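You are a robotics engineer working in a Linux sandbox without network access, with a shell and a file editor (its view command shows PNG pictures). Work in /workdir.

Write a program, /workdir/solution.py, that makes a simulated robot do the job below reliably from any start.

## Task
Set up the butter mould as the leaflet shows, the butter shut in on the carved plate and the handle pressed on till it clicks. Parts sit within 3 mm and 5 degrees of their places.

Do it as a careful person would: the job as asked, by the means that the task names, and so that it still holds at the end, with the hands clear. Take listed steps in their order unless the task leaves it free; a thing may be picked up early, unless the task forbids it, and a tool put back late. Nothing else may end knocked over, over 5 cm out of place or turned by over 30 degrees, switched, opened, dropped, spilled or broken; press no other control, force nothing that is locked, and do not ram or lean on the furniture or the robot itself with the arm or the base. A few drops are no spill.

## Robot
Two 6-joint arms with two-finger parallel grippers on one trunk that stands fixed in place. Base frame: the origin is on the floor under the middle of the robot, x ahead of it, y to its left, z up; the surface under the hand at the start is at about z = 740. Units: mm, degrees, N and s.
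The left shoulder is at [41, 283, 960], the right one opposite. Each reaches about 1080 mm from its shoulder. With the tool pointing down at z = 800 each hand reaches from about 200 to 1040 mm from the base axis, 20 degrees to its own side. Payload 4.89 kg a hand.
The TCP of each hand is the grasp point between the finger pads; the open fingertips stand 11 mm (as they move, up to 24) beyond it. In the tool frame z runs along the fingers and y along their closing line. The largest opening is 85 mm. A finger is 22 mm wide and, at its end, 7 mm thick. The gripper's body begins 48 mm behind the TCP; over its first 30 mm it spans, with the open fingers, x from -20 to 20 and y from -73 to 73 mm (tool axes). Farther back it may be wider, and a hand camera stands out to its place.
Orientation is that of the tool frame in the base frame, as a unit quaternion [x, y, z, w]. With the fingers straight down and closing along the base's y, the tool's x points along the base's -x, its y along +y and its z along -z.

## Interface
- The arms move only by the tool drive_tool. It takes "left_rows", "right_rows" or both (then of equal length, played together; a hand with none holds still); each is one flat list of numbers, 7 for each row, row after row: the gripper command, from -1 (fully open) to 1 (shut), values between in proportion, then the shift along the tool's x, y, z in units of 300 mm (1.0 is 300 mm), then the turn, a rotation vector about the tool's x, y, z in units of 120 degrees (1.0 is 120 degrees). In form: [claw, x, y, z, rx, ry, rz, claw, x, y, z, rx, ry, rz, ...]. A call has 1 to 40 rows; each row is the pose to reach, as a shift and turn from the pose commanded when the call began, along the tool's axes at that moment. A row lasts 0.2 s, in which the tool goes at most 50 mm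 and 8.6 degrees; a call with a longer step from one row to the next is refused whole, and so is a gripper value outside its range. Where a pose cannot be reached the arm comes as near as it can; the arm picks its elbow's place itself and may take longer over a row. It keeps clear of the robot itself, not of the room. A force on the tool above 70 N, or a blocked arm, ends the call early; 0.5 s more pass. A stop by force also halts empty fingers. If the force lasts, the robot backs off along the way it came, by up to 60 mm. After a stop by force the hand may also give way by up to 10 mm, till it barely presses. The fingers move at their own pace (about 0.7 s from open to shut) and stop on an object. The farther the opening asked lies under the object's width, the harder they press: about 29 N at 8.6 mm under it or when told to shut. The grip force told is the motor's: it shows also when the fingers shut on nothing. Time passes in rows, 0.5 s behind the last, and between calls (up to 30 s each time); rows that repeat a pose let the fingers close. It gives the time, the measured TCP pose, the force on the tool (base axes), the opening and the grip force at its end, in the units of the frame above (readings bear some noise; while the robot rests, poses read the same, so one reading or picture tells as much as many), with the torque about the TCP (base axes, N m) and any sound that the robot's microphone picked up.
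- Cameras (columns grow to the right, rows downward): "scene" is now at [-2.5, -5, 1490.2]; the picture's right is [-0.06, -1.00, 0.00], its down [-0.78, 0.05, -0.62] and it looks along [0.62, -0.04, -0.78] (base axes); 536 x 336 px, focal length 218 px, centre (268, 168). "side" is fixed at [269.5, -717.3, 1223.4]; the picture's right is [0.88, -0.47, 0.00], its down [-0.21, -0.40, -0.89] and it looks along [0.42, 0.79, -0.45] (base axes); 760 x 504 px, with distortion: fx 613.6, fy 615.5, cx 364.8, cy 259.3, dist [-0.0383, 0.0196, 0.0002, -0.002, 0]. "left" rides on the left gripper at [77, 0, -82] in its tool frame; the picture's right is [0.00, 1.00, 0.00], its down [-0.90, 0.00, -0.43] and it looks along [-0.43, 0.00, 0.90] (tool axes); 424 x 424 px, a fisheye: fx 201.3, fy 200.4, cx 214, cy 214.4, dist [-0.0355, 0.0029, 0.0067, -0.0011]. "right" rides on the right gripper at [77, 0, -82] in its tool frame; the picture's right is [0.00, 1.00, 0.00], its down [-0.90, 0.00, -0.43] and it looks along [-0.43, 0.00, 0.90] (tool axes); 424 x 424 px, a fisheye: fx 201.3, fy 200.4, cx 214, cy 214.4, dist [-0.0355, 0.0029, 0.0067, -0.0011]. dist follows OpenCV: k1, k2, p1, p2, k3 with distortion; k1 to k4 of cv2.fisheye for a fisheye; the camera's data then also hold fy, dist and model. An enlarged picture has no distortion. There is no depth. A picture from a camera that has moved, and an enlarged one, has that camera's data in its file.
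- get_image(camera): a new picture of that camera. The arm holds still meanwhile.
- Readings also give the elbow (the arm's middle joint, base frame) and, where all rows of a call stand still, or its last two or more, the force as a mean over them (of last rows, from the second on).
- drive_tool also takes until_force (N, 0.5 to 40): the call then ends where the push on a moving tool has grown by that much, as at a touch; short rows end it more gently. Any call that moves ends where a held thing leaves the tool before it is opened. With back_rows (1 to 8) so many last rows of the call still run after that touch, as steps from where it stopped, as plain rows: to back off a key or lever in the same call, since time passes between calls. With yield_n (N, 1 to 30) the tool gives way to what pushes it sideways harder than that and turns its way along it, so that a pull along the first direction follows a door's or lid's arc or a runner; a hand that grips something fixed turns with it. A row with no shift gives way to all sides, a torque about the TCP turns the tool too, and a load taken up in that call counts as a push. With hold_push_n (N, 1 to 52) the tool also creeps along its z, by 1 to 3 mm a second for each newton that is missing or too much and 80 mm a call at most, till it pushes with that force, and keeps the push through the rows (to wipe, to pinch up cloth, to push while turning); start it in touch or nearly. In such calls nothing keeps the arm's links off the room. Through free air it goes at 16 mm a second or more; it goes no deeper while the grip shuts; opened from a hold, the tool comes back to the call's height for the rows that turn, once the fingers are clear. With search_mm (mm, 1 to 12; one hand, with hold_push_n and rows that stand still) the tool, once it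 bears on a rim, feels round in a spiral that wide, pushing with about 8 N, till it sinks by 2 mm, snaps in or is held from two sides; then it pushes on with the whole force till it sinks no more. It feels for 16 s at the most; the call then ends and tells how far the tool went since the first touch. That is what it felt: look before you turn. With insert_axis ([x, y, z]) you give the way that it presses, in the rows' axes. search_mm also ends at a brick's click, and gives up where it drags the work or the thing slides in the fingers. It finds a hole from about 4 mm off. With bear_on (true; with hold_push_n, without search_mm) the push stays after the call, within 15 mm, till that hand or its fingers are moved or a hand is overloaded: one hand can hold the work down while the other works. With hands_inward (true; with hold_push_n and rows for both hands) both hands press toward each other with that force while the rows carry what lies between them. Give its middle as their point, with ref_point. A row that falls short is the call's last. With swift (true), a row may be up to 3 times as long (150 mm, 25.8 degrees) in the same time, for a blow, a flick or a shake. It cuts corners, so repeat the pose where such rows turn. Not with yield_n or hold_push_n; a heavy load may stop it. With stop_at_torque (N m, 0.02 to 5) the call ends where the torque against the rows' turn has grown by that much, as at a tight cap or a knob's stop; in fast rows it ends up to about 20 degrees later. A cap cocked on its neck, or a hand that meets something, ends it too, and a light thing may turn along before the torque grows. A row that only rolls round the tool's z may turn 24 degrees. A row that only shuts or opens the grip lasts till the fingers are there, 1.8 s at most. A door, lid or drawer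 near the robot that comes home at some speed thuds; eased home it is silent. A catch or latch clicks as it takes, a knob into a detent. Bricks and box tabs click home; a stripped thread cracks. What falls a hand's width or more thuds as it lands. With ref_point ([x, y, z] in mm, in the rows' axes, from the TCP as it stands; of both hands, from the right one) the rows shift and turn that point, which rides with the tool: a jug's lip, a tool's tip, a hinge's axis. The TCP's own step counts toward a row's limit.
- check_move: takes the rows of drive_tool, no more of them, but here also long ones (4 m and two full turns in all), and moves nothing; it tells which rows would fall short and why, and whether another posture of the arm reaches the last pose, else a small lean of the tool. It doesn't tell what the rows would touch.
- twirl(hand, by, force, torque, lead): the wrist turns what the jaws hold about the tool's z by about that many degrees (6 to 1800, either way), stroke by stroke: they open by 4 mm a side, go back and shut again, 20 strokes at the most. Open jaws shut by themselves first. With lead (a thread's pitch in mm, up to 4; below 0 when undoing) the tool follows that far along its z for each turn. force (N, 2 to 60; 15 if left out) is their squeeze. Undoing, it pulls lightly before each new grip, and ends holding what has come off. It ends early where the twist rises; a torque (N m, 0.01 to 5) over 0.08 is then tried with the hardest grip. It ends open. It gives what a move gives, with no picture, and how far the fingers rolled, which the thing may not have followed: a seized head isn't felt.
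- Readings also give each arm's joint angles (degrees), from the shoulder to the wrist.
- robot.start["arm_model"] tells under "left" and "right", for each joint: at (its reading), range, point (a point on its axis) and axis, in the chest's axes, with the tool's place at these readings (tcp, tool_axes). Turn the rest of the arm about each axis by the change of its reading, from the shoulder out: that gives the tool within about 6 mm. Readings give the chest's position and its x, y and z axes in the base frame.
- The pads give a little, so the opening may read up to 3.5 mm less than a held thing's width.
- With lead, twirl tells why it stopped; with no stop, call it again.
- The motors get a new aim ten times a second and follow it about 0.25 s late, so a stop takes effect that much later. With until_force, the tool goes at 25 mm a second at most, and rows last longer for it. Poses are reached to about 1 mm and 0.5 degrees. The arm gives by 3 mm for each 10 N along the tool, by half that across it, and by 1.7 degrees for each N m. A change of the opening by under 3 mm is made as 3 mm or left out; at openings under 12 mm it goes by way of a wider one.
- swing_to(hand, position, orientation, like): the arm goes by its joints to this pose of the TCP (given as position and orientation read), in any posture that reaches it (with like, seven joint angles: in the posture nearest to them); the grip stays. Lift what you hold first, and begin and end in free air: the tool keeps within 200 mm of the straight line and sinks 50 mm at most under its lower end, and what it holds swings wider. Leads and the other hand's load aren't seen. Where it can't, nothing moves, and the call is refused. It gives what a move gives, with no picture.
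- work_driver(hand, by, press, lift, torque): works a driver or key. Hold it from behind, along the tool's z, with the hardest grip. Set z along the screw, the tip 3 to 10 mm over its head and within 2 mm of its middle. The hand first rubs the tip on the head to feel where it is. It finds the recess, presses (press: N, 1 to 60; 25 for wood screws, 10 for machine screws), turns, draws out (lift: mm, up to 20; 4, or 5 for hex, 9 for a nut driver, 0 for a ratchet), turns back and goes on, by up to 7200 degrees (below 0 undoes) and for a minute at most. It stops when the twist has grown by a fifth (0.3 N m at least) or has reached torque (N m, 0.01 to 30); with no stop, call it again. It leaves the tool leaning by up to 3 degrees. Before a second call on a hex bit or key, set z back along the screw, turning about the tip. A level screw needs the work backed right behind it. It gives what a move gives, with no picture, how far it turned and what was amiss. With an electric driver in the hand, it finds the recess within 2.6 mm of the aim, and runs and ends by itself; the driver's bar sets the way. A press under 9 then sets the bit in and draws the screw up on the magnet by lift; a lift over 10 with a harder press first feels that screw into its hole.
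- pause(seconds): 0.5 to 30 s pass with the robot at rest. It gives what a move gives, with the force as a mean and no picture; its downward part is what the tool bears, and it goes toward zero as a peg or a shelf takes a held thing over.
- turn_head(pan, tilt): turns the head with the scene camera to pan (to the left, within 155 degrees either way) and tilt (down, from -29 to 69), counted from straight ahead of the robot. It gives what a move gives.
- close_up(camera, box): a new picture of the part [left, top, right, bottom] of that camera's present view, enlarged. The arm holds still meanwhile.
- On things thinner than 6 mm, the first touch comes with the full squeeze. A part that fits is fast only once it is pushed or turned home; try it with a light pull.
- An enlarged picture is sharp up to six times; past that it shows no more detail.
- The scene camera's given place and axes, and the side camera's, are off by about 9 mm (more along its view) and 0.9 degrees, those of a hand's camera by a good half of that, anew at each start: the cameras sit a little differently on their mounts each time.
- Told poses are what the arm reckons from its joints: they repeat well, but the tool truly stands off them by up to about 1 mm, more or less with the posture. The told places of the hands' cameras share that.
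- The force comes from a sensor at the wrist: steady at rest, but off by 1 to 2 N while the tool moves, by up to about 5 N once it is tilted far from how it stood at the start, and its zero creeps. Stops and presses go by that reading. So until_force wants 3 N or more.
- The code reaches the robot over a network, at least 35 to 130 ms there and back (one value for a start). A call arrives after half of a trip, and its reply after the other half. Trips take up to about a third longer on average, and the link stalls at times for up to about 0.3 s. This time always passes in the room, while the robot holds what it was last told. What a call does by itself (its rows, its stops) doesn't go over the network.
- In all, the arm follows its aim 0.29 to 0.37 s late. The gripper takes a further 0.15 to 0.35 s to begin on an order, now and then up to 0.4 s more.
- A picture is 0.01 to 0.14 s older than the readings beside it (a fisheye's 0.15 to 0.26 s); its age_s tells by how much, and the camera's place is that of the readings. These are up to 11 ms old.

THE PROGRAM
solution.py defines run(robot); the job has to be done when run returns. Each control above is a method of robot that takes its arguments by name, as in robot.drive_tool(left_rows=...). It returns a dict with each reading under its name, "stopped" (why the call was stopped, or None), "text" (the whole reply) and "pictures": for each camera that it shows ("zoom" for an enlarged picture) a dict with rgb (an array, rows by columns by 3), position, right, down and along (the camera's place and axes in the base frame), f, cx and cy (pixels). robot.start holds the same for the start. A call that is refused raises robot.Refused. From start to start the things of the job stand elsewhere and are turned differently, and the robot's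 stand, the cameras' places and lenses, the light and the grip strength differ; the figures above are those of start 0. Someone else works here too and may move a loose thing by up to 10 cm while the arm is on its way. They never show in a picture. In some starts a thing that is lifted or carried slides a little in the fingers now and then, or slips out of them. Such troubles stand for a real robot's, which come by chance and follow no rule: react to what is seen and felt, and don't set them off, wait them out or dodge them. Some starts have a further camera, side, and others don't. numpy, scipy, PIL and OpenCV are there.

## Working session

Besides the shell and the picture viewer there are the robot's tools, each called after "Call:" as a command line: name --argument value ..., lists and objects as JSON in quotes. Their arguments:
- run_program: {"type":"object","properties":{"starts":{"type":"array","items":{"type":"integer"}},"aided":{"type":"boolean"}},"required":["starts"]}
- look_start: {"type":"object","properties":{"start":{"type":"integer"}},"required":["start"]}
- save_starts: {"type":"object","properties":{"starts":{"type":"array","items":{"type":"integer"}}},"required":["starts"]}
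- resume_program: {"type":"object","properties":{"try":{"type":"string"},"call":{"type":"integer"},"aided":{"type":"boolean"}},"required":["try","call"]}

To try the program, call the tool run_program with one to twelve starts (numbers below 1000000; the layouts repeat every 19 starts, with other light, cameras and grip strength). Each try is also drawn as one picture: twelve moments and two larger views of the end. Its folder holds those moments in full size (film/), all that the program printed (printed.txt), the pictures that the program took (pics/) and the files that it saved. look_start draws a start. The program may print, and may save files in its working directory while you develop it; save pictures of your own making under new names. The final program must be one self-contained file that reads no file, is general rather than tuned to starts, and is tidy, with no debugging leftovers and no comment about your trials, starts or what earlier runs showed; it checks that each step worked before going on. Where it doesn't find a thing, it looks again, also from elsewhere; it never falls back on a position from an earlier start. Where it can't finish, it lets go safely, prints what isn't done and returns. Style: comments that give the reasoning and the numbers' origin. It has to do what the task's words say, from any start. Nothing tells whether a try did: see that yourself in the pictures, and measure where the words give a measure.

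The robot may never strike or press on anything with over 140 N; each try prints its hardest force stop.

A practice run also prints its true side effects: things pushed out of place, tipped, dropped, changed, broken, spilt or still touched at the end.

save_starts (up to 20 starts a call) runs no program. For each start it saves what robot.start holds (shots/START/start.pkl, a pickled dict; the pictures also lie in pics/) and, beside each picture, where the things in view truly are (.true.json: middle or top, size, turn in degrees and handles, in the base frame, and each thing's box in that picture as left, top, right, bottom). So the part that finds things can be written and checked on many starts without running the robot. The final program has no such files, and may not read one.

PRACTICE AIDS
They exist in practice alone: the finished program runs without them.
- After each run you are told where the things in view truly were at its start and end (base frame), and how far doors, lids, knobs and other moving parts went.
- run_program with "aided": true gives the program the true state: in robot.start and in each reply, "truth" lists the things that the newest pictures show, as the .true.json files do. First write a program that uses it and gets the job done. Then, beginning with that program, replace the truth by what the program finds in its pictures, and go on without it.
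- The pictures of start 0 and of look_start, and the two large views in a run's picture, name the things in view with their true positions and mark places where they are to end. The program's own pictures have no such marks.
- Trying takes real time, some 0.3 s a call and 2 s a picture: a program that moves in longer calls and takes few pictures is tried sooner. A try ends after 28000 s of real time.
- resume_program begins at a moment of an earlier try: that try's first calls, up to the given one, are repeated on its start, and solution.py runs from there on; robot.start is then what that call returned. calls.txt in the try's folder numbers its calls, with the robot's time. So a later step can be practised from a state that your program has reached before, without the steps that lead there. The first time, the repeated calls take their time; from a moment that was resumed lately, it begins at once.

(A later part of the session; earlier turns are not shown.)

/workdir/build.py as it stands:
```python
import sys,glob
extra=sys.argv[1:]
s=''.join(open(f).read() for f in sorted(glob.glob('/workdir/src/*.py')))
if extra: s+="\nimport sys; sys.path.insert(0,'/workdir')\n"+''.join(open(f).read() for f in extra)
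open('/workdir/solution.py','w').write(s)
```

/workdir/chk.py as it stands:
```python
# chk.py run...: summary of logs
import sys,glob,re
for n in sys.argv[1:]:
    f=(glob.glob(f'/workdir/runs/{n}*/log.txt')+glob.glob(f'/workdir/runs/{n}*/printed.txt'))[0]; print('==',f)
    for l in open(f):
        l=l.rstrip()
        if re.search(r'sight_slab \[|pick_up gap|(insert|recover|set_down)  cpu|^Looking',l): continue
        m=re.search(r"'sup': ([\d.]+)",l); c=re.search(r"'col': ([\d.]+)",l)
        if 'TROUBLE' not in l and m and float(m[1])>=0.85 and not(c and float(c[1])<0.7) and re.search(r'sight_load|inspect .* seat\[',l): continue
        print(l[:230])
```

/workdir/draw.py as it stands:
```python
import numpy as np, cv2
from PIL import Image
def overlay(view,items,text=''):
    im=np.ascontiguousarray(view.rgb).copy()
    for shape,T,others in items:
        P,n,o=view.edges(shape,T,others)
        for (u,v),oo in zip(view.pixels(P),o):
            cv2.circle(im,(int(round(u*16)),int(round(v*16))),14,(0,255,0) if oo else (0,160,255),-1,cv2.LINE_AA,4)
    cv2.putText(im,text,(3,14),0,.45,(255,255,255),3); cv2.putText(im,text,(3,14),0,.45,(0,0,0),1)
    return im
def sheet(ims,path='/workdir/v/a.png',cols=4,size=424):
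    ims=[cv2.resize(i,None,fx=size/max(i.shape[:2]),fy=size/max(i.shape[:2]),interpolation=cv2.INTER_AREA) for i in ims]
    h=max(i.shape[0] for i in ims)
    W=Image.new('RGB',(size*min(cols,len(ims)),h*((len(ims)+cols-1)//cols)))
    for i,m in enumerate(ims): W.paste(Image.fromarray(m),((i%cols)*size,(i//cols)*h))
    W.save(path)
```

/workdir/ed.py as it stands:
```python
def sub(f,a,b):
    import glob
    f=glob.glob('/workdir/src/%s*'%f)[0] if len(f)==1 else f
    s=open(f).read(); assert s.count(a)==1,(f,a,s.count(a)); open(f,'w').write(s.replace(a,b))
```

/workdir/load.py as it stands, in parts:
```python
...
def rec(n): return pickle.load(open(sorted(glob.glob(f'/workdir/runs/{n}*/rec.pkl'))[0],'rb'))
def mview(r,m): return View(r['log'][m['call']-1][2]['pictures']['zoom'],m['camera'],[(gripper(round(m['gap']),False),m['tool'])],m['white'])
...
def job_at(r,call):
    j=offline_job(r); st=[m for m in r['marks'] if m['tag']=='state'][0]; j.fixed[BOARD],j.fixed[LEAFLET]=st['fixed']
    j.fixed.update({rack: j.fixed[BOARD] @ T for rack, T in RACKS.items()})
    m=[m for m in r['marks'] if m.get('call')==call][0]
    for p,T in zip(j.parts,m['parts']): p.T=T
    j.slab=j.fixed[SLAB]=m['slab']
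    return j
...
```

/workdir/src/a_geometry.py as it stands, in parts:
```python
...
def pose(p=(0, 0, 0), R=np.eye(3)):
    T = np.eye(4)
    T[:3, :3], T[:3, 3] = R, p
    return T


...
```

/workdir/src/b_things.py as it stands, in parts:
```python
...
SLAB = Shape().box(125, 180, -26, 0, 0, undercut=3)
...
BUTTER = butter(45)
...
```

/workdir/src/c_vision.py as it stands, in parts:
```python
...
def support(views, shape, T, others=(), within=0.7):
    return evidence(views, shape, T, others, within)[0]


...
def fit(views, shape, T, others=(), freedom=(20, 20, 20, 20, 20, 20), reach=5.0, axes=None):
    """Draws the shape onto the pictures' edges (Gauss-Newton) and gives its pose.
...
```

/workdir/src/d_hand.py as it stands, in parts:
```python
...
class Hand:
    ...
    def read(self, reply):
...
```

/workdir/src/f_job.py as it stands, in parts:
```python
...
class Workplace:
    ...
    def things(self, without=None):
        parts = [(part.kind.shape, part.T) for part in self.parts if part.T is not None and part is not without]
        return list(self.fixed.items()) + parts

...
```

```bash
cd /workdir; ls runs/059_start2065 runs/059_start2065/film | head -40; cat runs/059_start2065/printed.txt | head; for s in 2187 2190 2065 2138 2058 2059; do python3 chk.py 059_start$s | grep -v " plan \| calibrate \|take_stock\|sight_load" | cut -c1-190; done
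```

```text
runs/059_start2065:
calls.txt
film
film.png
log.txt
pics
printed.txt
rec.pkl
solution.py

runs/059_start2065/film:
00_0s.png
01_30s.png
02_57s.png
03_94s.png
04_122s.png
05_162s.png
06_206s.png
07_262s.png
08_329s.png
09_391s.png
10_486s.png
11_596s.png
Looking again, as the carved plate slipped out of the fingers.
The mould is set up and the handle has clicked.
== /workdir/runs/059_start2187/log.txt
 40    97 inspect carved plate True [695.5 -134.5 761.4 0.1 -0.3 167.3] {'sup': 1.0, 'col': 0.99, 'rgb': '0.31 0.38 -0.42 -0.32 -0.71 -0.47'} cpu 0
 68   142 inspect long side True [804.3 249.4 785.5 1.4 0.3 89.8] {'sup': 0.91, 'col': 0.98, 'rgb': '0.18 0.33 -0.48 -0.30 -1.20 -0.32'} cpu 0
 95   188 inspect long side True [744.6 249.6 785.7 0.2 -0.0 90.0] {'sup': 0.93, 'col': 1.0, 'rgb': '0.17 0.22 -0.36 -0.29 -0.49 -0.32'} cpu 0
   [103] stopped in row 7 (left hand): the held thing left the tool
103   200 insert TROUBLE the long side slipped out of the fingers {'col': 0.82, 'sup': 0.85, 'rgb': '0.18 0.30 -0.40 -0.33 -1.79 -0.37'}
112   217 search long side[687.0 209.2 785.1 0.2 -0.1 90.0] cpu 14
118   245 inspect long side True [686.9 208.9 785.7 0.1 0.1 90.0] {'sup': 0.99, 'col': 0.99, 'rgb': '0.17 0.21 -0.36 -0.29 -0.46 -0.27'} cpu 1
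145   288 inspect short end True [869.8 249.4 780.3 -0.3 -0.0 90.0] {'sup': 1.0, 'col': 1.0, 'rgb': '0.35 0.41 -0.51 -0.36 -1.02 -0.68'} cpu 0
172   334 inspect short end True [929.8 249.6 780.3 -0.3 -0.0 90.1] {'sup': 0.99, 'col': 1.0, 'rgb': '0.35 0.44 -0.50 -0.34 -1.01 -0.69'} cpu 0
199   380 astray ['seat[0.2 -0.2 -0.1 -0.7 -0.6 0.5]', 'seat[-0.2 0.4 -0.7 0.9 -0.0 0.2]', 'seat[-0.2 0.1 -0.8 1.0 0.0 0.1]', 'seat[0.1 0.1 -0.9 0.4 -0.2 179.9]', 'seat[0.0 -0.2 -1.2 -0.1 -0
206   396 inspect butter True [834.0 -92.5 769.1 -0.3 0.1 13.9] {'sup': 1.0, 'col': 0.97, 'rgb': '0.06 0.09 -0.50 -0.37 0.00 0.19'} cpu 0
   [214] stopped in row 6 (right hand): the held thing left the tool
214   411 pick_up TROUBLE the butter slipped out of the fingers {'sup': 1.0, 'col': 0.97, 'rgb': '0.05 0.08 -0.43 -0.33 0.03 0.12'}
222   425 search butter[833.9 -92.7 768.5 -0.7 -0.2 13.7] cpu 5
229   444 inspect butter True [834.0 -92.5 769.1 -0.8 0.1 13.7] {'sup': 1.0, 'col': 0.98, 'rgb': '0.06 0.09 -0.49 -0.37 0.05 0.16'} cpu 1
263   499 square_up right cpu 0
267   508 inspect presser True [951.1 -215.4 770.0 0.1 0.0 -0.6] {'sup': 0.97, 'col': 0.98, 'rgb': '0.15 0.21 -0.36 -0.28 -0.57 -0.18'} cpu 0
295   561 inspect handle True [894.8 12.7 773.0 0.0 0.2 55.8] {'sup': 1.0, 'col': 1.0, 'rgb': '0.33 0.45 -0.48 -0.29 -1.15 -0.70'} cpu 0
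298   565 pick_up TROUBLE the handle is no longer where it was {'sup': 0.15, 'col': 0.0, 'rgb': '0.07 0.13 -0.09 -0.05 -0.83 -0.60'}
304   574 search handle cpu 1
304   574 inspect handle False None {'sup': 0.19, 'col': 0.0} cpu 1
311   592 search handle[915.3 -46.6 772.3 -0.1 -0.1 -71.1] cpu 3
319   615 inspect handle True [915.5 -46.4 773.2 0.1 0.1 80.7] {'sup': 0.99, 'col': 0.88, 'rgb': '0.28 0.41 -0.50 -0.24 -0.99 -0.54'} cpu 1
   [346] heard: snap
347   658 press True cpu 0
353   670 square_up right cpu 0
357   676 astray ['seat[0.2 -0.2 -0.1 -0.7 -0.6 0.5]', 'seat[-0.1 0.3 -0.3 0.1 0.0 0.0]', 'seat[-0.2 0.4 -0.4 -0.2 0.1 -0.1]', 'seat[-0.3 0.1 -0.3 -0.1 0.0 -180.0]', 'seat[-0.3 -0.3 -0.2 0.0
== /workdir/runs/059_start2190/log.txt
 40    99 inspect carved plate True [657.8 -114.7 762.4 -1.5 0.1 95.3] {'sup': 1.0, 'col': 0.99, 'rgb': '0.30 0.37 -0.42 -0.36 -0.76 -0.51'} cpu 0
 68   150 inspect long side True [754.9 299.5 785.6 0.6 0.2 89.6] {'sup': 0.95, 'col': 0.97, 'rgb': '0.18 0.33 -0.51 -0.31 -0.94 -0.22'} cpu 0
 95   196 inspect long side True [695.0 299.5 785.7 -0.0 -0.0 89.7] {'sup': 0.91, 'col': 0.99, 'rgb': '0.18 0.22 -0.38 -0.31 -0.39 -0.24'} cpu 0
122   242 inspect short end True [820.1 299.5 780.2 -0.5 -0.2 89.9] {'sup': 0.99, 'col': 1.0, 'rgb': '0.33 0.41 -0.52 -0.37 -0.74 -0.50'} cpu 0
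149   288 inspect short end True [880.2 299.5 780.2 -0.5 0.1 89.7] {'sup': 0.99, 'col': 1.0, 'rgb': '0.34 0.45 -0.52 -0.36 -0.80 -0.53'} cpu 0
176   332 astray ['seat[0.2 -0.9 -0.5 0.6 0.3 -0.1]', 'seat[0.3 -0.3 -0.4 -0.1 0.0 0.1]', 'seat[-0.1 -0.1 -0.5 0.4 0.1 -0.0]', 'seat[0.4 -0.1 -0.6 -0.2 -0.0 0.4]', 'seat[0.1 0.4 -0.7 0.5 0.1
183   347 inspect butter True [948.4 -132.1 765.8 27.8 -0.0 89.2] {'sup': 0.99, 'col': 0.98, 'rgb': '-0.01 0.07 -0.47 -0.37 0.03 0.17'} cpu 1
   [192] stopped in row 3 (right hand): the held thing left the tool
192   370 pick_up TROUBLE the butter slipped out of the fingers {'sup': 1.0, 'col': 0.99, 'rgb': '0.04 0.08 -0.51 -0.36 -0.22 0.10'}
202   394 search butter[949.3 -132.0 765.0 -156.9 -0.0 89.1] cpu 5
208   408 inspect butter True [949.5 -132.0 765.3 -154.3 -0.3 89.1] {'sup': 0.99, 'col': 0.98, 'rgb': '0.02 0.08 -0.47 -0.37 -0.03 0.14'} cpu 1
230   457 search butter[534.4 -136.6 757.9 -179.9 -0.0 2.6] cpu 4
230   457 inspect butter True [534.4 -136.6 757.9 -179.9 -0.0 2.6] {'sup': 1.0, 'col': 0.92, 'rgb': '0.02 0.08 -0.50 -0.37 -0.05 0.13'} cpu 5
264   521 square_up left cpu 0
268   529 inspect presser True [854.0 -35.5 770.3 -0.1 0.1 74.0] {'sup': 1.0, 'col': 0.9, 'rgb': '0.14 0.18 -0.33 -0.25 -0.27 -0.01'} cpu 0
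297   581 inspect handle True [855.0 130.7 773.1 -0.0 0.0 -136.1] {'sup': 0.97, 'col': 0.99, 'rgb': '0.34 0.47 -0.51 -0.32 -1.04 -0.66'} cpu 0
   [324] heard: snap
325   624 press True cpu 0
331   637 square_up left cpu 0
335   645 astray ['seat[0.2 -0.9 -0.5 0.6 0.3 -0.1]', 'seat[0.4 -0.2 -0.5 -0.2 -0.1 0.1]', 'seat[-0.1 -0.1 -0.6 0.1 0.2 0.1]', 'seat[0.5 0.0 -0.7 0.2 0.1 0.2]', 'seat[0.1 0.4 -0.7 0.1 -0.1 0
== /workdir/runs/059_start2065/log.txt
 40   101 inspect carved plate True [915.6 -207.6 760.8 -0.7 0.1 124.5] {'sup': 1.0, 'col': 0.98, 'rgb': '0.30 0.37 -0.43 -0.34 -0.75 -0.51'} cpu 0
   [48] stopped in row 7 (right hand): the held thing left the tool
 48   117 insert TROUBLE the carved plate slipped out of the fingers {'col': 0.86, 'sup': 1.0, 'rgb': '0.35 0.47 -0.53 -0.38 -1.23 -0.75'}
 56   130 search carved plate[853.9 -123.8 768.2 0.0 -16.5 99.6] cpu 8
 62   152 inspect carved plate True [854.0 -123.6 768.9 -0.0 -16.8 99.6] {'sup': 1.0, 'col': 0.98, 'rgb': '0.33 0.42 -0.53 -0.39 -0.86 -0.50'} cpu 0
 91   198 inspect long side True [804.7 200.3 785.8 0.2 0.0 90.0] {'sup': 0.96, 'col': 0.94, 'rgb': '0.18 0.35 -0.51 -0.30 -1.03 -0.21'} cpu 0
118   245 inspect long side True [744.6 200.3 785.7 0.1 -0.1 90.0] {'sup': 0.94, 'col': 1.0, 'rgb': '0.18 0.22 -0.36 -0.29 -0.33 -0.18'} cpu 0
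145   291 inspect short end True [869.6 200.0 780.2 -0.2 -0.5 90.4] {'sup': 0.95, 'col': 1.0, 'rgb': '0.35 0.42 -0.52 -0.40 -0.84 -0.53'} cpu 0
168   332 inspect short end True seat[-0.0 -0.0 -0.4 -0.2 -0.0 -179.7] {'sup': 0.81} cpu 0
172   340 inspect short end True [929.8 200.2 780.0 -0.4 -0.2 90.0] {'sup': 0.99, 'col': 1.0, 'rgb': '0.36 0.45 -0.53 -0.39 -0.90 -0.63'} cpu 0
199   387 astray ['seat[0.2 -0.4 -0.4 -0.2 -0.6 0.3]', 'seat[-0.2 -0.2 -0.6 -0.0 -0.2 0.1]', 'seat[-0.1 -0.3 -0.5 0.1 -0.2 0.3]', 'seat[0.4 -0.1 -0.9 -0.1 -0.1 -179.9]', 'seat[-0.0 0.2 -0.8 
206   403 inspect butter True [787.8 -167.7 768.8 0.1 0.1 27.8] {'sup': 1.0, 'col': 0.99, 'rgb': '0.06 0.09 -0.51 -0.38 -0.06 0.04'} cpu 1
240   460 square_up right cpu 0
246   478 inspect presser True [920.7 22.4 771.0 -0.1 -0.1 -108.8] {'sup': 0.99, 'col': 0.98, 'rgb': '0.18 0.25 -0.40 -0.32 -0.65 -0.32'} cpu 1
273   527 inspect handle True [547.6 -164.2 757.5 0.0 76.5 4.6] {'sup': 0.99, 'col': 0.95, 'rgb': '0.33 0.41 -0.52 -0.35 -0.85 -0.56'} cpu 0
   [300] heard: snap
301   572 press True cpu 0
307   584 square_up right cpu 0
311   591 astray ['seat[0.2 -0.4 -0.4 -0.2 -0.6 0.3]', 'seat[0.3 -0.1 -0.6 0.1 -0.2 -0.0]', 'seat[0.4 -0.2 -0.7 0.2 -0.1 0.0]', 'seat[0.1 0.0 -0.9 -0.1 -0.1 179.8]', 'seat[0.2 0.9 -0.7 0.1 -
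== /workdir/runs/059_start2138/log.txt
 40   100 inspect carved plate True [535.5 -216.9 761.0 -0.2 -0.6 23.5] {'sup': 1.0, 'col': 0.97, 'rgb': '0.32 0.38 -0.42 -0.30 -0.78 -0.57'} cpu 0
 68   149 inspect long side True [605.4 250.4 787.3 0.2 -0.1 90.0] {'sup': 0.96, 'col': 0.99, 'rgb': '0.19 0.33 -0.50 -0.32 -1.07 -0.28'} cpu 0
 95   197 inspect long side True [545.5 250.6 787.0 0.0 -0.0 90.0] {'sup': 0.96, 'col': 1.0, 'rgb': '0.19 0.24 -0.40 -0.33 -0.42 -0.26'} cpu 0
118   236 inspect long side True seat[-0.4 0.1 -0.4 0.2 -0.1 0.2] {'sup': 0.84} cpu 0
122   244 inspect short end True [670.5 250.4 781.8 -0.6 -0.3 90.1] {'sup': 0.99, 'col': 1.0, 'rgb': '0.35 0.43 -0.55 -0.36 -0.91 -0.59'} cpu 0
149   294 inspect short end True [730.8 250.3 781.5 -0.5 -0.3 90.1] {'sup': 1.0, 'col': 0.99, 'rgb': '0.35 0.46 -0.55 -0.34 -0.93 -0.62'} cpu 0
176   343 astray ['seat[0.1 -0.5 -0.2 -1.1 0.6 -0.2]', 'seat[-0.2 -0.4 -0.4 -0.0 -0.5 0.3]', 'seat[-0.2 0.1 -0.6 0.5 0.3 0.1]', 'seat[0.4 -0.7 -0.9 0.1 0.0 -179.8]', 'seat[0.1 0.3 -0.9 -0.2 
183   359 inspect butter True [636.9 -154.9 769.0 -0.3 0.1 -79.2] {'sup': 1.0, 'col': 0.98, 'rgb': '0.07 0.09 -0.50 -0.36 -0.10 0.13'} cpu 1
217   421 square_up right cpu 0
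221   429 inspect presser True [456.0 -72.9 765.6 -10.0 4.4 114.1] {'sup': 0.99, 'col': 1.0, 'rgb': '0.16 0.20 -0.38 -0.29 -0.39 -0.20'} cpu 0
248   476 inspect handle True [777.1 -175.1 772.8 -0.0 -0.0 -149.6] {'sup': 0.98, 'col': 0.95, 'rgb': '0.30 0.41 -0.50 -0.25 -1.02 -0.66'} cpu 0
   [275] heard: snap
276   523 press True cpu 0
282   536 square_up right cpu 0
286   543 astray ['seat[0.1 -0.5 -0.2 -1.1 0.6 -0.2]', 'seat[-0.6 -0.0 -0.3 0.0 -0.1 0.0]', 'seat[-0.6 0.2 -0.6 -0.1 -0.1 0.1]', 'seat[0.2 -1.0 -0.3 -0.1 -0.2 -180.0]', 'seat[0.1 -0.8 -0.2 0
== /workdir/runs/059_start2058/log.txt
 40    95 inspect carved plate True [606.8 -224.7 760.7 -0.5 -0.4 127.9] {'sup': 1.0, 'col': 0.98, 'rgb': '0.34 0.40 -0.45 -0.33 -0.83 -0.63'} cpu 0
 68   142 inspect long side True [705.6 250.2 785.7 -0.4 0.0 89.8] {'sup': 0.93, 'col': 0.96, 'rgb': '0.18 0.34 -0.52 -0.33 -1.04 -0.23'} cpu 0
 95   189 inspect long side True [645.4 250.0 785.6 -0.0 -0.0 89.9] {'sup': 0.92, 'col': 1.0, 'rgb': '0.18 0.23 -0.41 -0.33 -0.39 -0.25'} cpu 0
   [101] stopped in row 6 (left hand): the held thing left the tool
101   199 pick_up TROUBLE the long side slipped out of the fingers {'sup': 0.97, 'col': 1.0, 'rgb': '0.18 0.22 -0.39 -0.35 -0.48 -0.24'}
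110   216 search long side[644.5 249.3 785.5 0.3 0.1 89.8] cpu 16
117   247 inspect long side True [644.5 249.7 785.6 0.1 -0.0 89.9] {'sup': 0.97, 'col': 0.99, 'rgb': '0.19 0.22 -0.40 -0.34 -0.41 -0.19'} cpu 1
   [125] stopped in row 6 (left hand): the held thing left the tool
125   260 insert TROUBLE the long side slipped out of the fingers {'col': 0.8, 'sup': 0.81, 'rgb': '0.17 0.33 -0.43 -0.34 -1.87 -0.21'}
134   277 search long side[549.6 251.2 744.4 89.7 -0.2 -90.6] cpu 18
140   308 inspect long side True [549.1 251.2 744.8 90.0 0.1 -90.6] {'sup': 0.94, 'col': 1.0, 'rgb': '0.17 0.21 -0.39 -0.31 -0.31 -0.14'} cpu 1
143   351 shove [549.5 291.2 744.8 90.0 0.1 -90.6] cpu 24
147   359 inspect long side True [550.2 296.8 745.0 89.7 0.3 -90.5] {'sup': 0.85, 'col': 1.0, 'rgb': '0.17 0.21 -0.38 -0.30 -0.33 -0.13'} cpu 1
164   404 inspect long side True [486.4 270.2 815.1 -173.0 89.8 -23.3] {'sup': 0.92, 'col': 1.0, 'rgb': '0.18 0.25 -0.42 -0.35 -0.46 -0.28'} cpu 0
181   440 inspect long side True [485.9 270.3 774.3 0.0 0.1 -179.8] {'sup': 0.97, 'col': 0.8, 'rgb': '0.20 0.38 -0.54 -0.35 -0.80 -0.24'} cpu 0
208   487 inspect short end True [770.5 250.1 780.0 -0.8 -0.1 89.9] {'sup': 0.98, 'col': 1.0, 'rgb': '0.35 0.43 -0.55 -0.37 -0.86 -0.55'} cpu 0
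235   532 inspect short end True [830.6 250.1 779.8 -0.5 0.1 89.9] {'sup': 0.99, 'col': 1.0, 'rgb': '0.36 0.45 -0.56 -0.36 -0.85 -0.58'} cpu 0
262   576 astray ['seat[0.5 -0.7 -0.3 -0.7 0.0 0.0]', 'seat[0.0 0.1 -0.1 0.1 -0.0 0.1]', 'seat[0.0 0.3 -0.4 -0.3 -0.2 -180.0]', 'seat[0.2 0.1 -0.1 -0.0 -0.1 -0.1]', 'seat[-0.2 -0.2 -0.2 0.1 
269   591 inspect butter True [714.8 -133.6 768.6 -0.6 0.0 90.1] {'sup': 1.0, 'col': 0.97, 'rgb': '0.07 0.10 -0.51 -0.37 -0.04 0.05'} cpu 0
303   649 square_up right cpu 0
307   657 inspect presser True [832.8 -38.5 769.7 0.4 0.2 -97.6] {'sup': 0.98, 'col': 0.99, 'rgb': '0.16 0.20 -0.36 -0.28 -0.33 -0.11'} cpu 0
334   704 inspect handle True [828.3 51.5 772.6 -0.1 0.1 -76.4] {'sup': 0.97, 'col': 0.99, 'rgb': '0.34 0.46 -0.53 -0.31 -1.15 -0.75'} cpu 0
   [361] heard: snap
362   747 press True cpu 0
368   759 square_up right cpu 0
372   766 astray ['seat[0.5 -0.7 -0.3 -0.7 0.0 0.0]', 'seat[0.1 -0.1 -0.3 -0.1 -0.3 0.3]', 'seat[0.1 0.1 -0.6 0.0 0.0 -179.8]', 'seat[0.4 -0.0 -0.6 0.1 0.1 -0.1]', 'seat[-0.1 -0.2 -0.1 0.3 -
== /workdir/runs/059_start2059/log.txt
 39    90 inspect carved plate True [749.1 -21.8 761.4 0.6 -0.2 -81.0] {'sup': 1.0, 'col': 1.0, 'rgb': '0.32 0.37 -0.41 -0.33 -0.67 -0.44'} cpu 0
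 67   138 inspect long side True [654.5 149.5 786.3 0.2 0.0 89.9] {'sup': 0.89, 'col': 0.99, 'rgb': '0.17 0.32 -0.49 -0.31 -1.04 -0.19'} cpu 0
 94   184 inspect long side True [594.5 149.4 785.6 0.3 0.2 89.9] {'sup': 0.92, 'col': 1.0, 'rgb': '0.16 0.19 -0.36 -0.30 -0.27 -0.17'} cpu 0
121   229 inspect short end True [719.6 149.1 780.1 -0.3 -0.6 90.2] {'sup': 0.99, 'col': 1.0, 'rgb': '0.35 0.40 -0.50 -0.37 -0.76 -0.53'} cpu 0
150   283 inspect short end True [779.7 149.2 780.1 -0.1 0.3 89.8] {'sup': 0.99, 'col': 1.0, 'rgb': '0.36 0.42 -0.50 -0.36 -0.79 -0.62'} cpu 0
177   328 astray ['seat[0.1 -0.7 -0.2 0.2 0.4 -179.8]', 'seat[-0.1 0.2 -0.7 1.1 0.0 -0.0]', 'seat[-0.6 0.0 -0.9 1.0 0.2 -0.1]', 'seat[0.2 -0.2 -0.9 0.1 -0.1 -179.5]', 'seat[0.5 -0.3 -1.1 0.1
184   344 inspect butter True [492.0 -208.8 757.6 0.7 0.0 94.0] {'sup': 1.0, 'col': 0.97, 'rgb': '0.07 0.09 -0.50 -0.39 -0.00 0.10'} cpu 1
218   402 square_up right cpu 0
222   411 inspect presser True [559.9 -327.0 771.7 0.2 0.6 50.2] {'sup': 0.99, 'col': 1.0, 'rgb': '0.15 0.21 -0.34 -0.29 -0.48 -0.18'} cpu 0
249   454 inspect handle True [664.9 -234.8 773.7 0.1 0.2 100.9] {'sup': 0.98, 'col': 0.88, 'rgb': '0.30 0.39 -0.44 -0.23 -0.82 -0.57'} cpu 0
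   [276] heard: snap
277   499 press True cpu 0
283   511 square_up right cpu 0
287   520 astray ['seat[0.1 -0.7 -0.2 0.2 0.4 -179.8]', 'seat[0.1 0.3 -0.6 0.7 -0.1 -0.2]', 'seat[-0.2 0.1 -0.5 0.3 0.0 -0.0]', 'seat[-0.2 -0.2 -0.7 -0.1 -0.2 -180.0]', 'seat[-0.2 -0.0 -0.6 
```

View /workdir/runs/059_start2065/film.png

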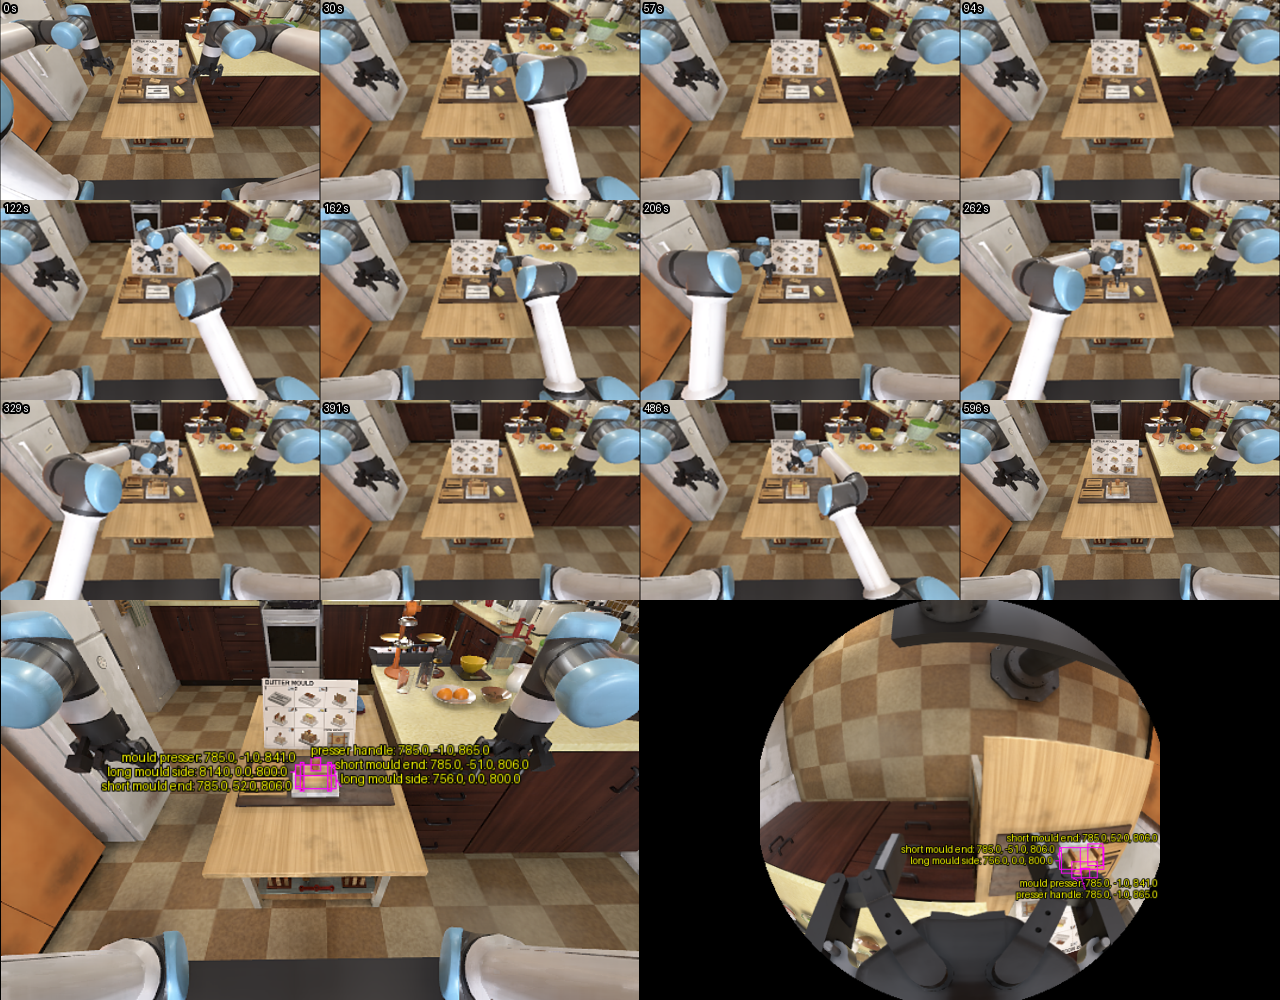

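```bash
cd /workdir && PYTHONPATH=. python3 - <<'E'
from ed import sub
sub('f','''        fits = (fit(views, SLAB, rough @ pose(x * X), freedom=(10, 10, 10, 0.5, 0.5, 5), reach=25) for x in (0, -40, 40))
        slab = max(fits, key=lambda T: support(views, SLAB, T, within=3))
''','''        slab = max((fit(views, SLAB, rough @ pose(x * X), freedom=(10, 10, 10, 0.5, 0.5, 5), reach=25)
                    for x in (0, -40, 40)), key=lambda T: support(views, SLAB, T, within=3))
''')
E
awk 'length>120{print FILENAME": "FNR}' src/*.py; python3 build.py devrun.py
```

```text
(no output)
```

Call:
run_program --starts '[2122,2120,2103,2165,2195,2032]'

```text
start 2122: the program ran to its end; ended at 600 s after 312 calls; force stops 0; side effects: none; picture: runs/060_start2122/film.png
truly, at the start (base frame, mm): carved plate middle [916.0, -208.0, 761.0], turned 125.0 degrees; long mould side middle [745.0, 200.0, 786.0], turned -90.0 degrees; short mould end middle [870.0, 200.0, 780.0], turned -90.0 degrees; long mould side middle [805.0, 200.0, 786.0], turned -90.0 degrees; short mould end middle [930.0, 200.0, 780.0], turned -90.0 degrees; cold butter pat middle [788.0, -168.0, 769.0], turned -152.0 degrees; mould presser middle [921.0, 22.0, 771.0], turned -109.0 degrees; presser handle middle [548.0, -165.0, 758.0], turned -104.0 degrees; grooved marble slab middle [785.0, 0.0, 765.0], turned -90.0 degrees
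truly, at the end (base frame, mm): carved plate middle [785.0, 0.0, 779.0], turned 90.0 degrees; long mould side middle [756.0, -1.0, 800.0], turned -90.0 degrees; short mould end middle [785.0, -52.0, 806.0], turned 0.0 degrees; long mould side middle [814.0, 0.0, 800.0], turned -90.0 degrees; short mould end middle [785.0, 50.0, 806.0], turned 180.0 degrees; cold butter pat middle [785.0, 0.0, 805.0], turned -90.0 degrees; mould presser middle [784.0, -1.0, 841.0], turned -90.0 degrees; presser handle middle [784.0, -1.0, 865.0], turned -147.0 degrees
truly, parts that move: linen top drawer slides from 0 (shut) to 230 (open) mm: 0 at the start, 0 to 0 on the way, 0 at the end
Looking again, as the butter is no longer where it was.
The mould is set up and the handle has clicked.

start 2120: the program ran to its end; ended at 559 s after 286 calls; force stops 0; side effects: none; picture: runs/060_start2120/film.png
truly, at the start (base frame, mm): carved plate middle [594.0, -232.0, 761.0], turned -17.0 degrees; long mould side middle [595.0, 250.0, 786.0], turned -90.0 degrees; short mould end middle [720.0, 250.0, 780.0], turned -90.0 degrees; long mould side middle [655.0, 250.0, 786.0], turned -90.0 degrees; short mould end middle [780.0, 250.0, 780.0], turned -90.0 degrees; cold butter pat middle [730.0, -100.0, 769.0], turned 170.0 degrees; mould presser middle [758.0, -214.0, 771.0], turned 28.0 degrees; presser handle middle [826.0, -47.0, 773.0], turned -34.0 degrees; grooved marble slab middle [635.0, 50.0, 765.0], turned -90.0 degrees; butter board middle [685.0, 50.0, 752.0], turned -90.0 degrees
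truly, at the end (base frame, mm): carved plate middle [635.0, 50.0, 779.0], turned -90.0 degrees; long mould side middle [606.0, 50.0, 800.0], turned -90.0 degrees; short mould end middle [635.0, -1.0, 806.0], turned 180.0 degrees; long mould side middle [664.0, 50.0, 800.0], turned -90.0 degrees; short mould end middle [635.0, 101.0, 806.0], turned 180.0 degrees; cold butter pat middle [636.0, 51.0, 805.0], turned 90.0 degrees; mould presser middle [635.0, 51.0, 841.0], turned 90.0 degrees; presser handle middle [635.0, 51.0, 865.0], turned -27.0 degrees
truly, parts that move: linen top drawer slides from 0 (shut) to 230 (open) mm: 0 at the start, 0 to 0 on the way, 0 at the end; linen second drawer slides from 0 (shut) to 230 (open) mm: -0 at the start, -0 to -0 on the way, -0 at the end
The mould is set up and the handle has clicked.

start 2103: the program ran to its end; ended at 560 s after 289 calls; force stops 0; side effects: none; picture: runs/060_start2103/film.png
truly, at the start (base frame, mm): carved plate middle [916.0, -208.0, 761.0], turned 125.0 degrees; long mould side middle [745.0, 200.0, 786.0], turned -90.0 degrees; short mould end middle [870.0, 200.0, 780.0], turned -90.0 degrees; long mould side middle [805.0, 200.0, 786.0], turned -90.0 degrees; short mould end middle [930.0, 200.0, 780.0], turned -90.0 degrees; cold butter pat middle [788.0, -168.0, 769.0], turned -152.0 degrees; mould presser middle [921.0, 22.0, 771.0], turned -109.0 degrees; presser handle middle [548.0, -165.0, 758.0], turned -104.0 degrees; grooved marble slab middle [785.0, 0.0, 765.0], turned -90.0 degrees; butter board middle [835.0, 0.0, 752.0], turned -90.0 degrees
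truly, at the end (base frame, mm): carved plate middle [785.0, 0.0, 779.0], turned 90.0 degrees; long mould side middle [756.0, 0.0, 800.0], turned -90.0 degrees; short mould end middle [785.0, -52.0, 806.0], turned 0.0 degrees; long mould side middle [814.0, 0.0, 800.0], turned -90.0 degrees; short mould end middle [785.0, 51.0, 806.0], turned -180.0 degrees; cold butter pat middle [786.0, -2.0, 805.0], turned -90.0 degrees; mould presser middle [785.0, -1.0, 841.0], turned -90.0 degrees; presser handle middle [785.0, -1.0, 865.0], turned -160.0 degrees
truly, parts that move: linen top drawer slides from 0 (shut) to 230 (open) mm: 0 at the start, 0 to 0 on the way, 0 at the end
The mould is set up and the handle has clicked.

start 2165: the program ran to its end; ended at 601 s after 307 calls; force stops 0; side effects: none; picture: runs/060_start2165/film.png
truly, at the start (base frame, mm): carved plate middle [702.0, -169.0, 761.0], turned -101.0 degrees; long mould side middle [695.0, 300.0, 786.0], turned -90.0 degrees; short mould end middle [820.0, 300.0, 780.0], turned -90.0 degrees; long mould side middle [755.0, 300.0, 786.0], turned -90.0 degrees; short mould end middle [880.0, 300.0, 780.0], turned -90.0 degrees; cold butter pat middle [584.0, -70.0, 757.0], turned -149.0 degrees; mould presser middle [865.0, -107.0, 771.0], turned -73.0 degrees; presser handle middle [571.0, 97.0, 761.0], turned -31.0 degrees; grooved marble slab middle [735.0, 100.0, 765.0], turned -90.0 degrees; butter board middle [785.0, 100.0, 752.0], turned -90.0 degrees
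truly, at the end (base frame, mm): carved plate middle [735.0, 100.0, 779.0], turned -89.0 degrees; long mould side middle [706.0, 100.0, 800.0], turned -90.0 degrees; short mould end middle [735.0, 49.0, 806.0], turned -180.0 degrees; long mould side middle [764.0, 100.0, 800.0], turned -90.0 degrees; short mould end middle [735.0, 151.0, 806.0], turned -179.0 degrees; cold butter pat middle [737.0, 102.0, 805.0], turned -90.0 degrees; mould presser middle [736.0, 100.0, 841.0], turned -90.0 degrees; presser handle middle [736.0, 100.0, 865.0], turned 144.0 degrees
truly, parts that move: linen top drawer slides from 0 (shut) to 230 (open) mm: 0 at the start, 0 to 0 on the way, 0 at the end
The mould is set up and the handle has clicked.

start 2195: the program ran to its end; ended at 638 s after 336 calls; force stops 0; side effects: none; picture: runs/060_start2195/film.png
truly, at the start (base frame, mm): carved plate middle [536.0, -217.0, 761.0], turned 23.0 degrees; long mould side middle [545.0, 250.0, 786.0], turned -90.0 degrees; short mould end middle [670.0, 250.0, 780.0], turned -90.0 degrees; long mould side middle [605.0, 250.0, 786.0], turned -90.0 degrees; short mould end middle [730.0, 250.0, 780.0], turned -90.0 degrees; cold butter pat middle [637.0, -155.0, 769.0], turned -79.0 degrees; mould presser middle [456.0, -73.0, 766.0], turned -66.0 degrees; presser handle middle [777.0, -175.0, 773.0], turned 6.0 degrees; butter board middle [635.0, 50.0, 752.0], turned -90.0 degrees; grooved marble slab middle [585.0, 50.0, 765.0], turned -90.0 degrees
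truly, at the end (base frame, mm): carved plate middle [585.0, 50.0, 779.0], turned 90.0 degrees; long mould side middle [556.0, 49.0, 800.0], turned -90.0 degrees; short mould end middle [585.0, -1.0, 806.0], turned 0.0 degrees; long mould side middle [614.0, 50.0, 800.0], turned -90.0 degrees; short mould end middle [585.0, 101.0, 806.0], turned 0.0 degrees; cold butter pat middle [585.0, 50.0, 805.0], turned -91.0 degrees; mould presser middle [586.0, 50.0, 841.0], turned -90.0 degrees; presser handle middle [586.0, 50.0, 865.0], turned 5.0 degrees
truly, parts that move: linen top drawer slides from 0 (shut) to 230 (open) mm: 0 at the start, 0 to 0 on the way, 0 at the end; linen second drawer slides from 0 (shut) to 230 (open) mm: -0 at the start, -0 to -0 on the way, -0 at the end
Looking again, as the butter slipped out of the fingers.
Looking again, as the butter is no longer where it was.
The mould is set up and the handle has clicked.

start 2032: the program ran to its end; ended at 578 s after 307 calls; force stops 0; side effects: none; picture: runs/060_start2032/film.png
truly, at the start (base frame, mm): carved plate middle [702.0, -169.0, 761.0], turned -101.0 degrees; long mould side middle [695.0, 300.0, 786.0], turned -90.0 degrees; short mould end middle [820.0, 300.0, 780.0], turned -90.0 degrees; long mould side middle [755.0, 300.0, 786.0], turned -90.0 degrees; short mould end middle [880.0, 300.0, 780.0], turned -90.0 degrees; cold butter pat middle [584.0, -70.0, 757.0], turned -149.0 degrees; mould presser middle [865.0, -107.0, 771.0], turned -72.0 degrees; presser handle middle [571.0, 98.0, 761.0], turned -31.0 degrees; grooved marble slab middle [735.0, 100.0, 765.0], turned -90.0 degrees; butter board middle [785.0, 100.0, 752.0], turned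 -90.0 degrees
truly, at the end (base frame, mm): carved plate middle [735.0, 100.0, 779.0], turned -90.0 degrees; long mould side middle [706.0, 100.0, 800.0], turned -90.0 degrees; short mould end middle [735.0, 49.0, 806.0], turned 0.0 degrees; long mould side middle [764.0, 100.0, 800.0], turned -90.0 degrees; short mould end middle [735.0, 151.0, 806.0], turned 0.0 degrees; cold butter pat middle [733.0, 101.0, 805.0], turned -90.0 degrees; mould presser middle [735.0, 100.0, 841.0], turned -90.0 degrees; presser handle middle [735.0, 100.0, 865.0], turned 36.0 degrees
truly, parts that move: linen top drawer slides from 0 (shut) to 230 (open) mm: 0 at the start, 0 to 0 on the way, 0 at the end
The mould is set up and the handle has clicked.
```

```bash
cd /workdir; for d in runs/060* runs/059*; do echo $d; grep "inspect butter True seat" $d/log.txt | cut -c1-110; grep astray $d/log.txt | tail -1 | cut -c60-400; done; cat > t70.py <<'E'
exec(open('load.py').read())
ims=[]
for d in ('060_start2165','060_start2032','060_start2103'):
    r=rec(d)
    ms=[m for m in r['marks'] if 'camera' in m]
    k=[i for i,m in enumerate(ms) if m['tag']=='/square_up'][0]
    for m in ms[k-3:k]:
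        j=job_at(r,m['call']); v=mview(r,m); p=j.parts[5]
        ims.append(overlay(v,[(BUTTER,j.slab@p.seat,j.things(p))],d+' '+str(m['call'])))
sheet(ims,cols=3,size=600)
E
python3 t70.py
```

```text
runs/060_start2032
210   392 inspect butter True seat[-0.3 2.5 -0.1 1.3 -2.0 1.1] {'sup': 1.0} cpu 1
t[0.3 0.3 -0.8 0.5 -0.2 0.0]', 'seat[0.1 0.4 -1.0 0.5 -0.1 0.1]', 'seat[0.0 0.4 -1.3 -0.1 0.0 179.8]', 'seat[-0.1 -0.0 -1.4 0.1 -0.2 -179.9]', 'seat[0.0 0.0 0.0 0.0 0.0 0.0]', 'seat[-0.1 -0.8 -1.5 -0.1 -0.5 179.6]', 'seat[0.9 -0.4 -1.0 -0.1 0.4 17.5]'] cpu 1
runs/060_start2103
211   409 inspect butter True seat[-2.0 0.1 -0.0 1.9 0.2 0.1] {'sup': 1.0} cpu 1
at[0.1 0.1 -0.5 0.3 0.1 -0.1]', 'seat[-0.2 -0.0 -0.8 0.3 0.1 -0.0]', 'seat[0.1 -0.4 -0.8 -0.0 0.2 -180.0]', 'seat[0.2 -0.1 -0.8 -0.1 0.0 0.1]', 'seat[0.0 0.0 0.0 0.0 0.0 -0.0]', 'seat[-0.6 -0.5 -1.3 -2.0 -0.3 179.8]', 'seat[0.0 -0.6 -0.6 -0.1 0.0 150.9]'] cpu 1
runs/060_start2120
210   405 inspect butter True seat[0.5 -1.1 -5.2 83.0 0.0 -0.1] {'sup': 1.0} cpu 12
t[0.3 -0.5 -0.6 -0.0 -0.1 -0.0]', 'seat[0.1 -0.2 -0.9 0.1 -0.0 0.1]', 'seat[0.8 -0.1 -1.2 0.1 0.1 -0.2]', 'seat[0.7 0.1 -0.8 0.4 0.1 0.0]', 'seat[-0.0 -0.0 0.0 -0.0 0.0 -0.0]', 'seat[0.6 -0.2 -1.3 -1.0 -0.3 -0.3]', 'seat[0.6 0.7 -0.8 0.0 0.0 -10.7]'] cpu 1
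runs/060_start2122
234   451 inspect butter True seat[0.4 -1.2 -1.1 -3.7 -0.4 179.9] {'sup': 1.0} cpu 1
at[-0.2 0.4 -0.5 0.3 0.2 -0.1]', 'seat[-0.4 0.3 -0.6 0.5 0.2 -0.1]', 'seat[-0.2 -0.7 -0.6 0.1 -0.2 -179.7]', 'seat[0.0 -0.2 -1.0 -0.1 0.2 0.1]', 'seat[-0.0 0.0 -0.0 0.0 0.0 0.0]', 'seat[-1.2 0.4 -1.1 -0.2 0.1 -179.9]', 'seat[-0.3 -1.2 -0.5 0.1 0.2 29.3]'] cpu 1
runs/060_start2165
210   409 inspect butter True seat[1.7 0.3 -0.4 1.1 -0.2 0.3] {'sup': 1.0} cpu 1
[0.3 -0.3 -0.4 -0.3 -0.1 0.1]', 'seat[-0.3 -0.1 -0.8 -0.2 0.1 0.2]', 'seat[0.5 -0.2 -0.8 0.0 -0.1 0.1]', 'seat[0.2 0.4 -0.7 0.0 -0.1 0.6]', 'seat[-0.0 0.0 -0.0 0.0 0.0 -0.0]', 'seat[0.0 -0.6 -1.2 0.1 -0.2 -0.3]', 'seat[0.4 0.1 -0.3 -0.1 -0.0 98.5]'] cpu 1
runs/060_start2195
260   504 inspect butter True seat[-0.4 -2.1 -0.7 178.9 -0.9 179.1] {'sup': 0.77} cpu 1
at[-0.3 -0.0 -0.5 0.5 -0.0 0.1]', 'seat[-0.5 0.2 -0.7 0.4 -0.0 0.0]', 'seat[0.4 -0.4 -0.9 0.0 -0.2 -179.8]', 'seat[-0.0 -0.2 -0.7 -0.2 0.0 -179.8]', 'seat[0.0 0.0 0.0 0.0 0.0 -0.0]', 'seat[-0.1 -0.7 -1.3 -1.3 -0.9 0.5]', 'seat[1.0 0.4 -0.4 -0.0 0.2 23.1]'] cpu 1
runs/059_start2058
297   638 inspect butter True seat[0.6 0.5 -0.3 0.3 0.4 0.0] {'sup': 1.0} cpu 0
[0.1 -0.1 -0.3 -0.1 -0.3 0.3]', 'seat[0.1 0.1 -0.6 0.0 0.0 -179.8]', 'seat[0.4 -0.0 -0.6 0.1 0.1 -0.1]', 'seat[-0.1 -0.2 -0.1 0.3 -0.0 -0.1]', 'seat[0.0 -0.0 0.0 -0.0 0.0 0.0]', 'seat[0.0 -0.1 -1.1 0.9 0.8 -179.4]', 'seat[0.2 0.4 -0.1 -0.0 0.0 39.9]'] cpu 1
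runs/059_start2059
212   391 inspect butter True seat[1.5 -2.4 -0.6 -1.4 0.1 0.1] {'sup': 1.0} cpu 1
at[0.1 0.3 -0.6 0.7 -0.1 -0.2]', 'seat[-0.2 0.1 -0.5 0.3 0.0 -0.0]', 'seat[-0.2 -0.2 -0.7 -0.1 -0.2 -180.0]', 'seat[-0.2 -0.0 -0.6 0.2 -0.1 -0.0]', 'seat[0.0 -0.0 -0.0 -0.0 0.0 -0.0]', 'seat[0.4 0.2 -1.1 1.0 -0.3 -0.0]', 'seat[-0.6 0.4 -0.1 -0.1 0.2 29.5]'] cpu 1
runs/059_start2065
234   449 inspect butter True seat[2.4 -2.0 -0.7 -1.1 -0.5 0.2] {'sup': 1.0} cpu 1
t[0.3 -0.1 -0.6 0.1 -0.2 -0.0]', 'seat[0.4 -0.2 -0.7 0.2 -0.1 0.0]', 'seat[0.1 0.0 -0.9 -0.1 -0.1 179.8]', 'seat[0.2 0.9 -0.7 0.1 -0.5 179.9]', 'seat[-0.0 -0.0 0.0 0.0 0.0 0.0]', 'seat[-0.4 -0.3 -1.3 -0.3 -0.1 179.8]', 'seat[0.2 -0.6 -0.6 0.1 0.2 17.1]'] cpu 1
runs/059_start2138
211   409 inspect butter True seat[-2.2 0.4 0.1 -2.9 0.2 179.9] {'sup': 1.0} cpu 1
t[-0.6 -0.0 -0.3 0.0 -0.1 0.0]', 'seat[-0.6 0.2 -0.6 -0.1 -0.1 0.1]', 'seat[0.2 -1.0 -0.3 -0.1 -0.2 -180.0]', 'seat[0.1 -0.8 -0.2 0.0 0.1 -180.0]', 'seat[-0.0 -0.0 0.0 -0.0 0.0 0.0]', 'seat[0.1 0.1 -0.8 -1.0 -0.2 0.1]', 'seat[0.2 0.1 -0.2 -0.1 -0.1 50.4]'] cpu 1
runs/059_start2187
257   488 inspect butter True seat[1.2 2.3 -0.3 0.4 0.1 0.0] {'sup': 1.0} cpu 1
t[-0.1 0.3 -0.3 0.1 0.0 0.0]', 'seat[-0.2 0.4 -0.4 -0.2 0.1 -0.1]', 'seat[-0.3 0.1 -0.3 -0.1 0.0 -180.0]', 'seat[-0.3 -0.3 -0.2 0.0 -0.2 -179.9]', 'seat[0.0 -0.0 0.0 -0.0 0.0 0.0]', 'seat[0.2 0.5 -0.9 -0.9 -0.3 0.3]', 'seat[-0.6 0.4 0.3 -0.0 -0.0 51.8]'] cpu 1
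runs/059_start2190
258   509 inspect butter True seat[-0.2 0.3 0.7 173.8 -0.3 0.0] {'sup': 1.0} cpu 1
[0.4 -0.2 -0.5 -0.2 -0.1 0.1]', 'seat[-0.1 -0.1 -0.6 0.1 0.2 0.1]', 'seat[0.5 0.0 -0.7 0.2 0.1 0.2]', 'seat[0.1 0.4 -0.7 0.1 -0.1 0.2]', 'seat[-0.0 -0.0 0.0 0.0 0.0 -0.0]', 'seat[-0.2 -0.5 -0.9 -0.9 -0.6 -0.0]', 'seat[0.6 0.1 -0.1 0.1 0.1 58.5]'] cpu 1
```

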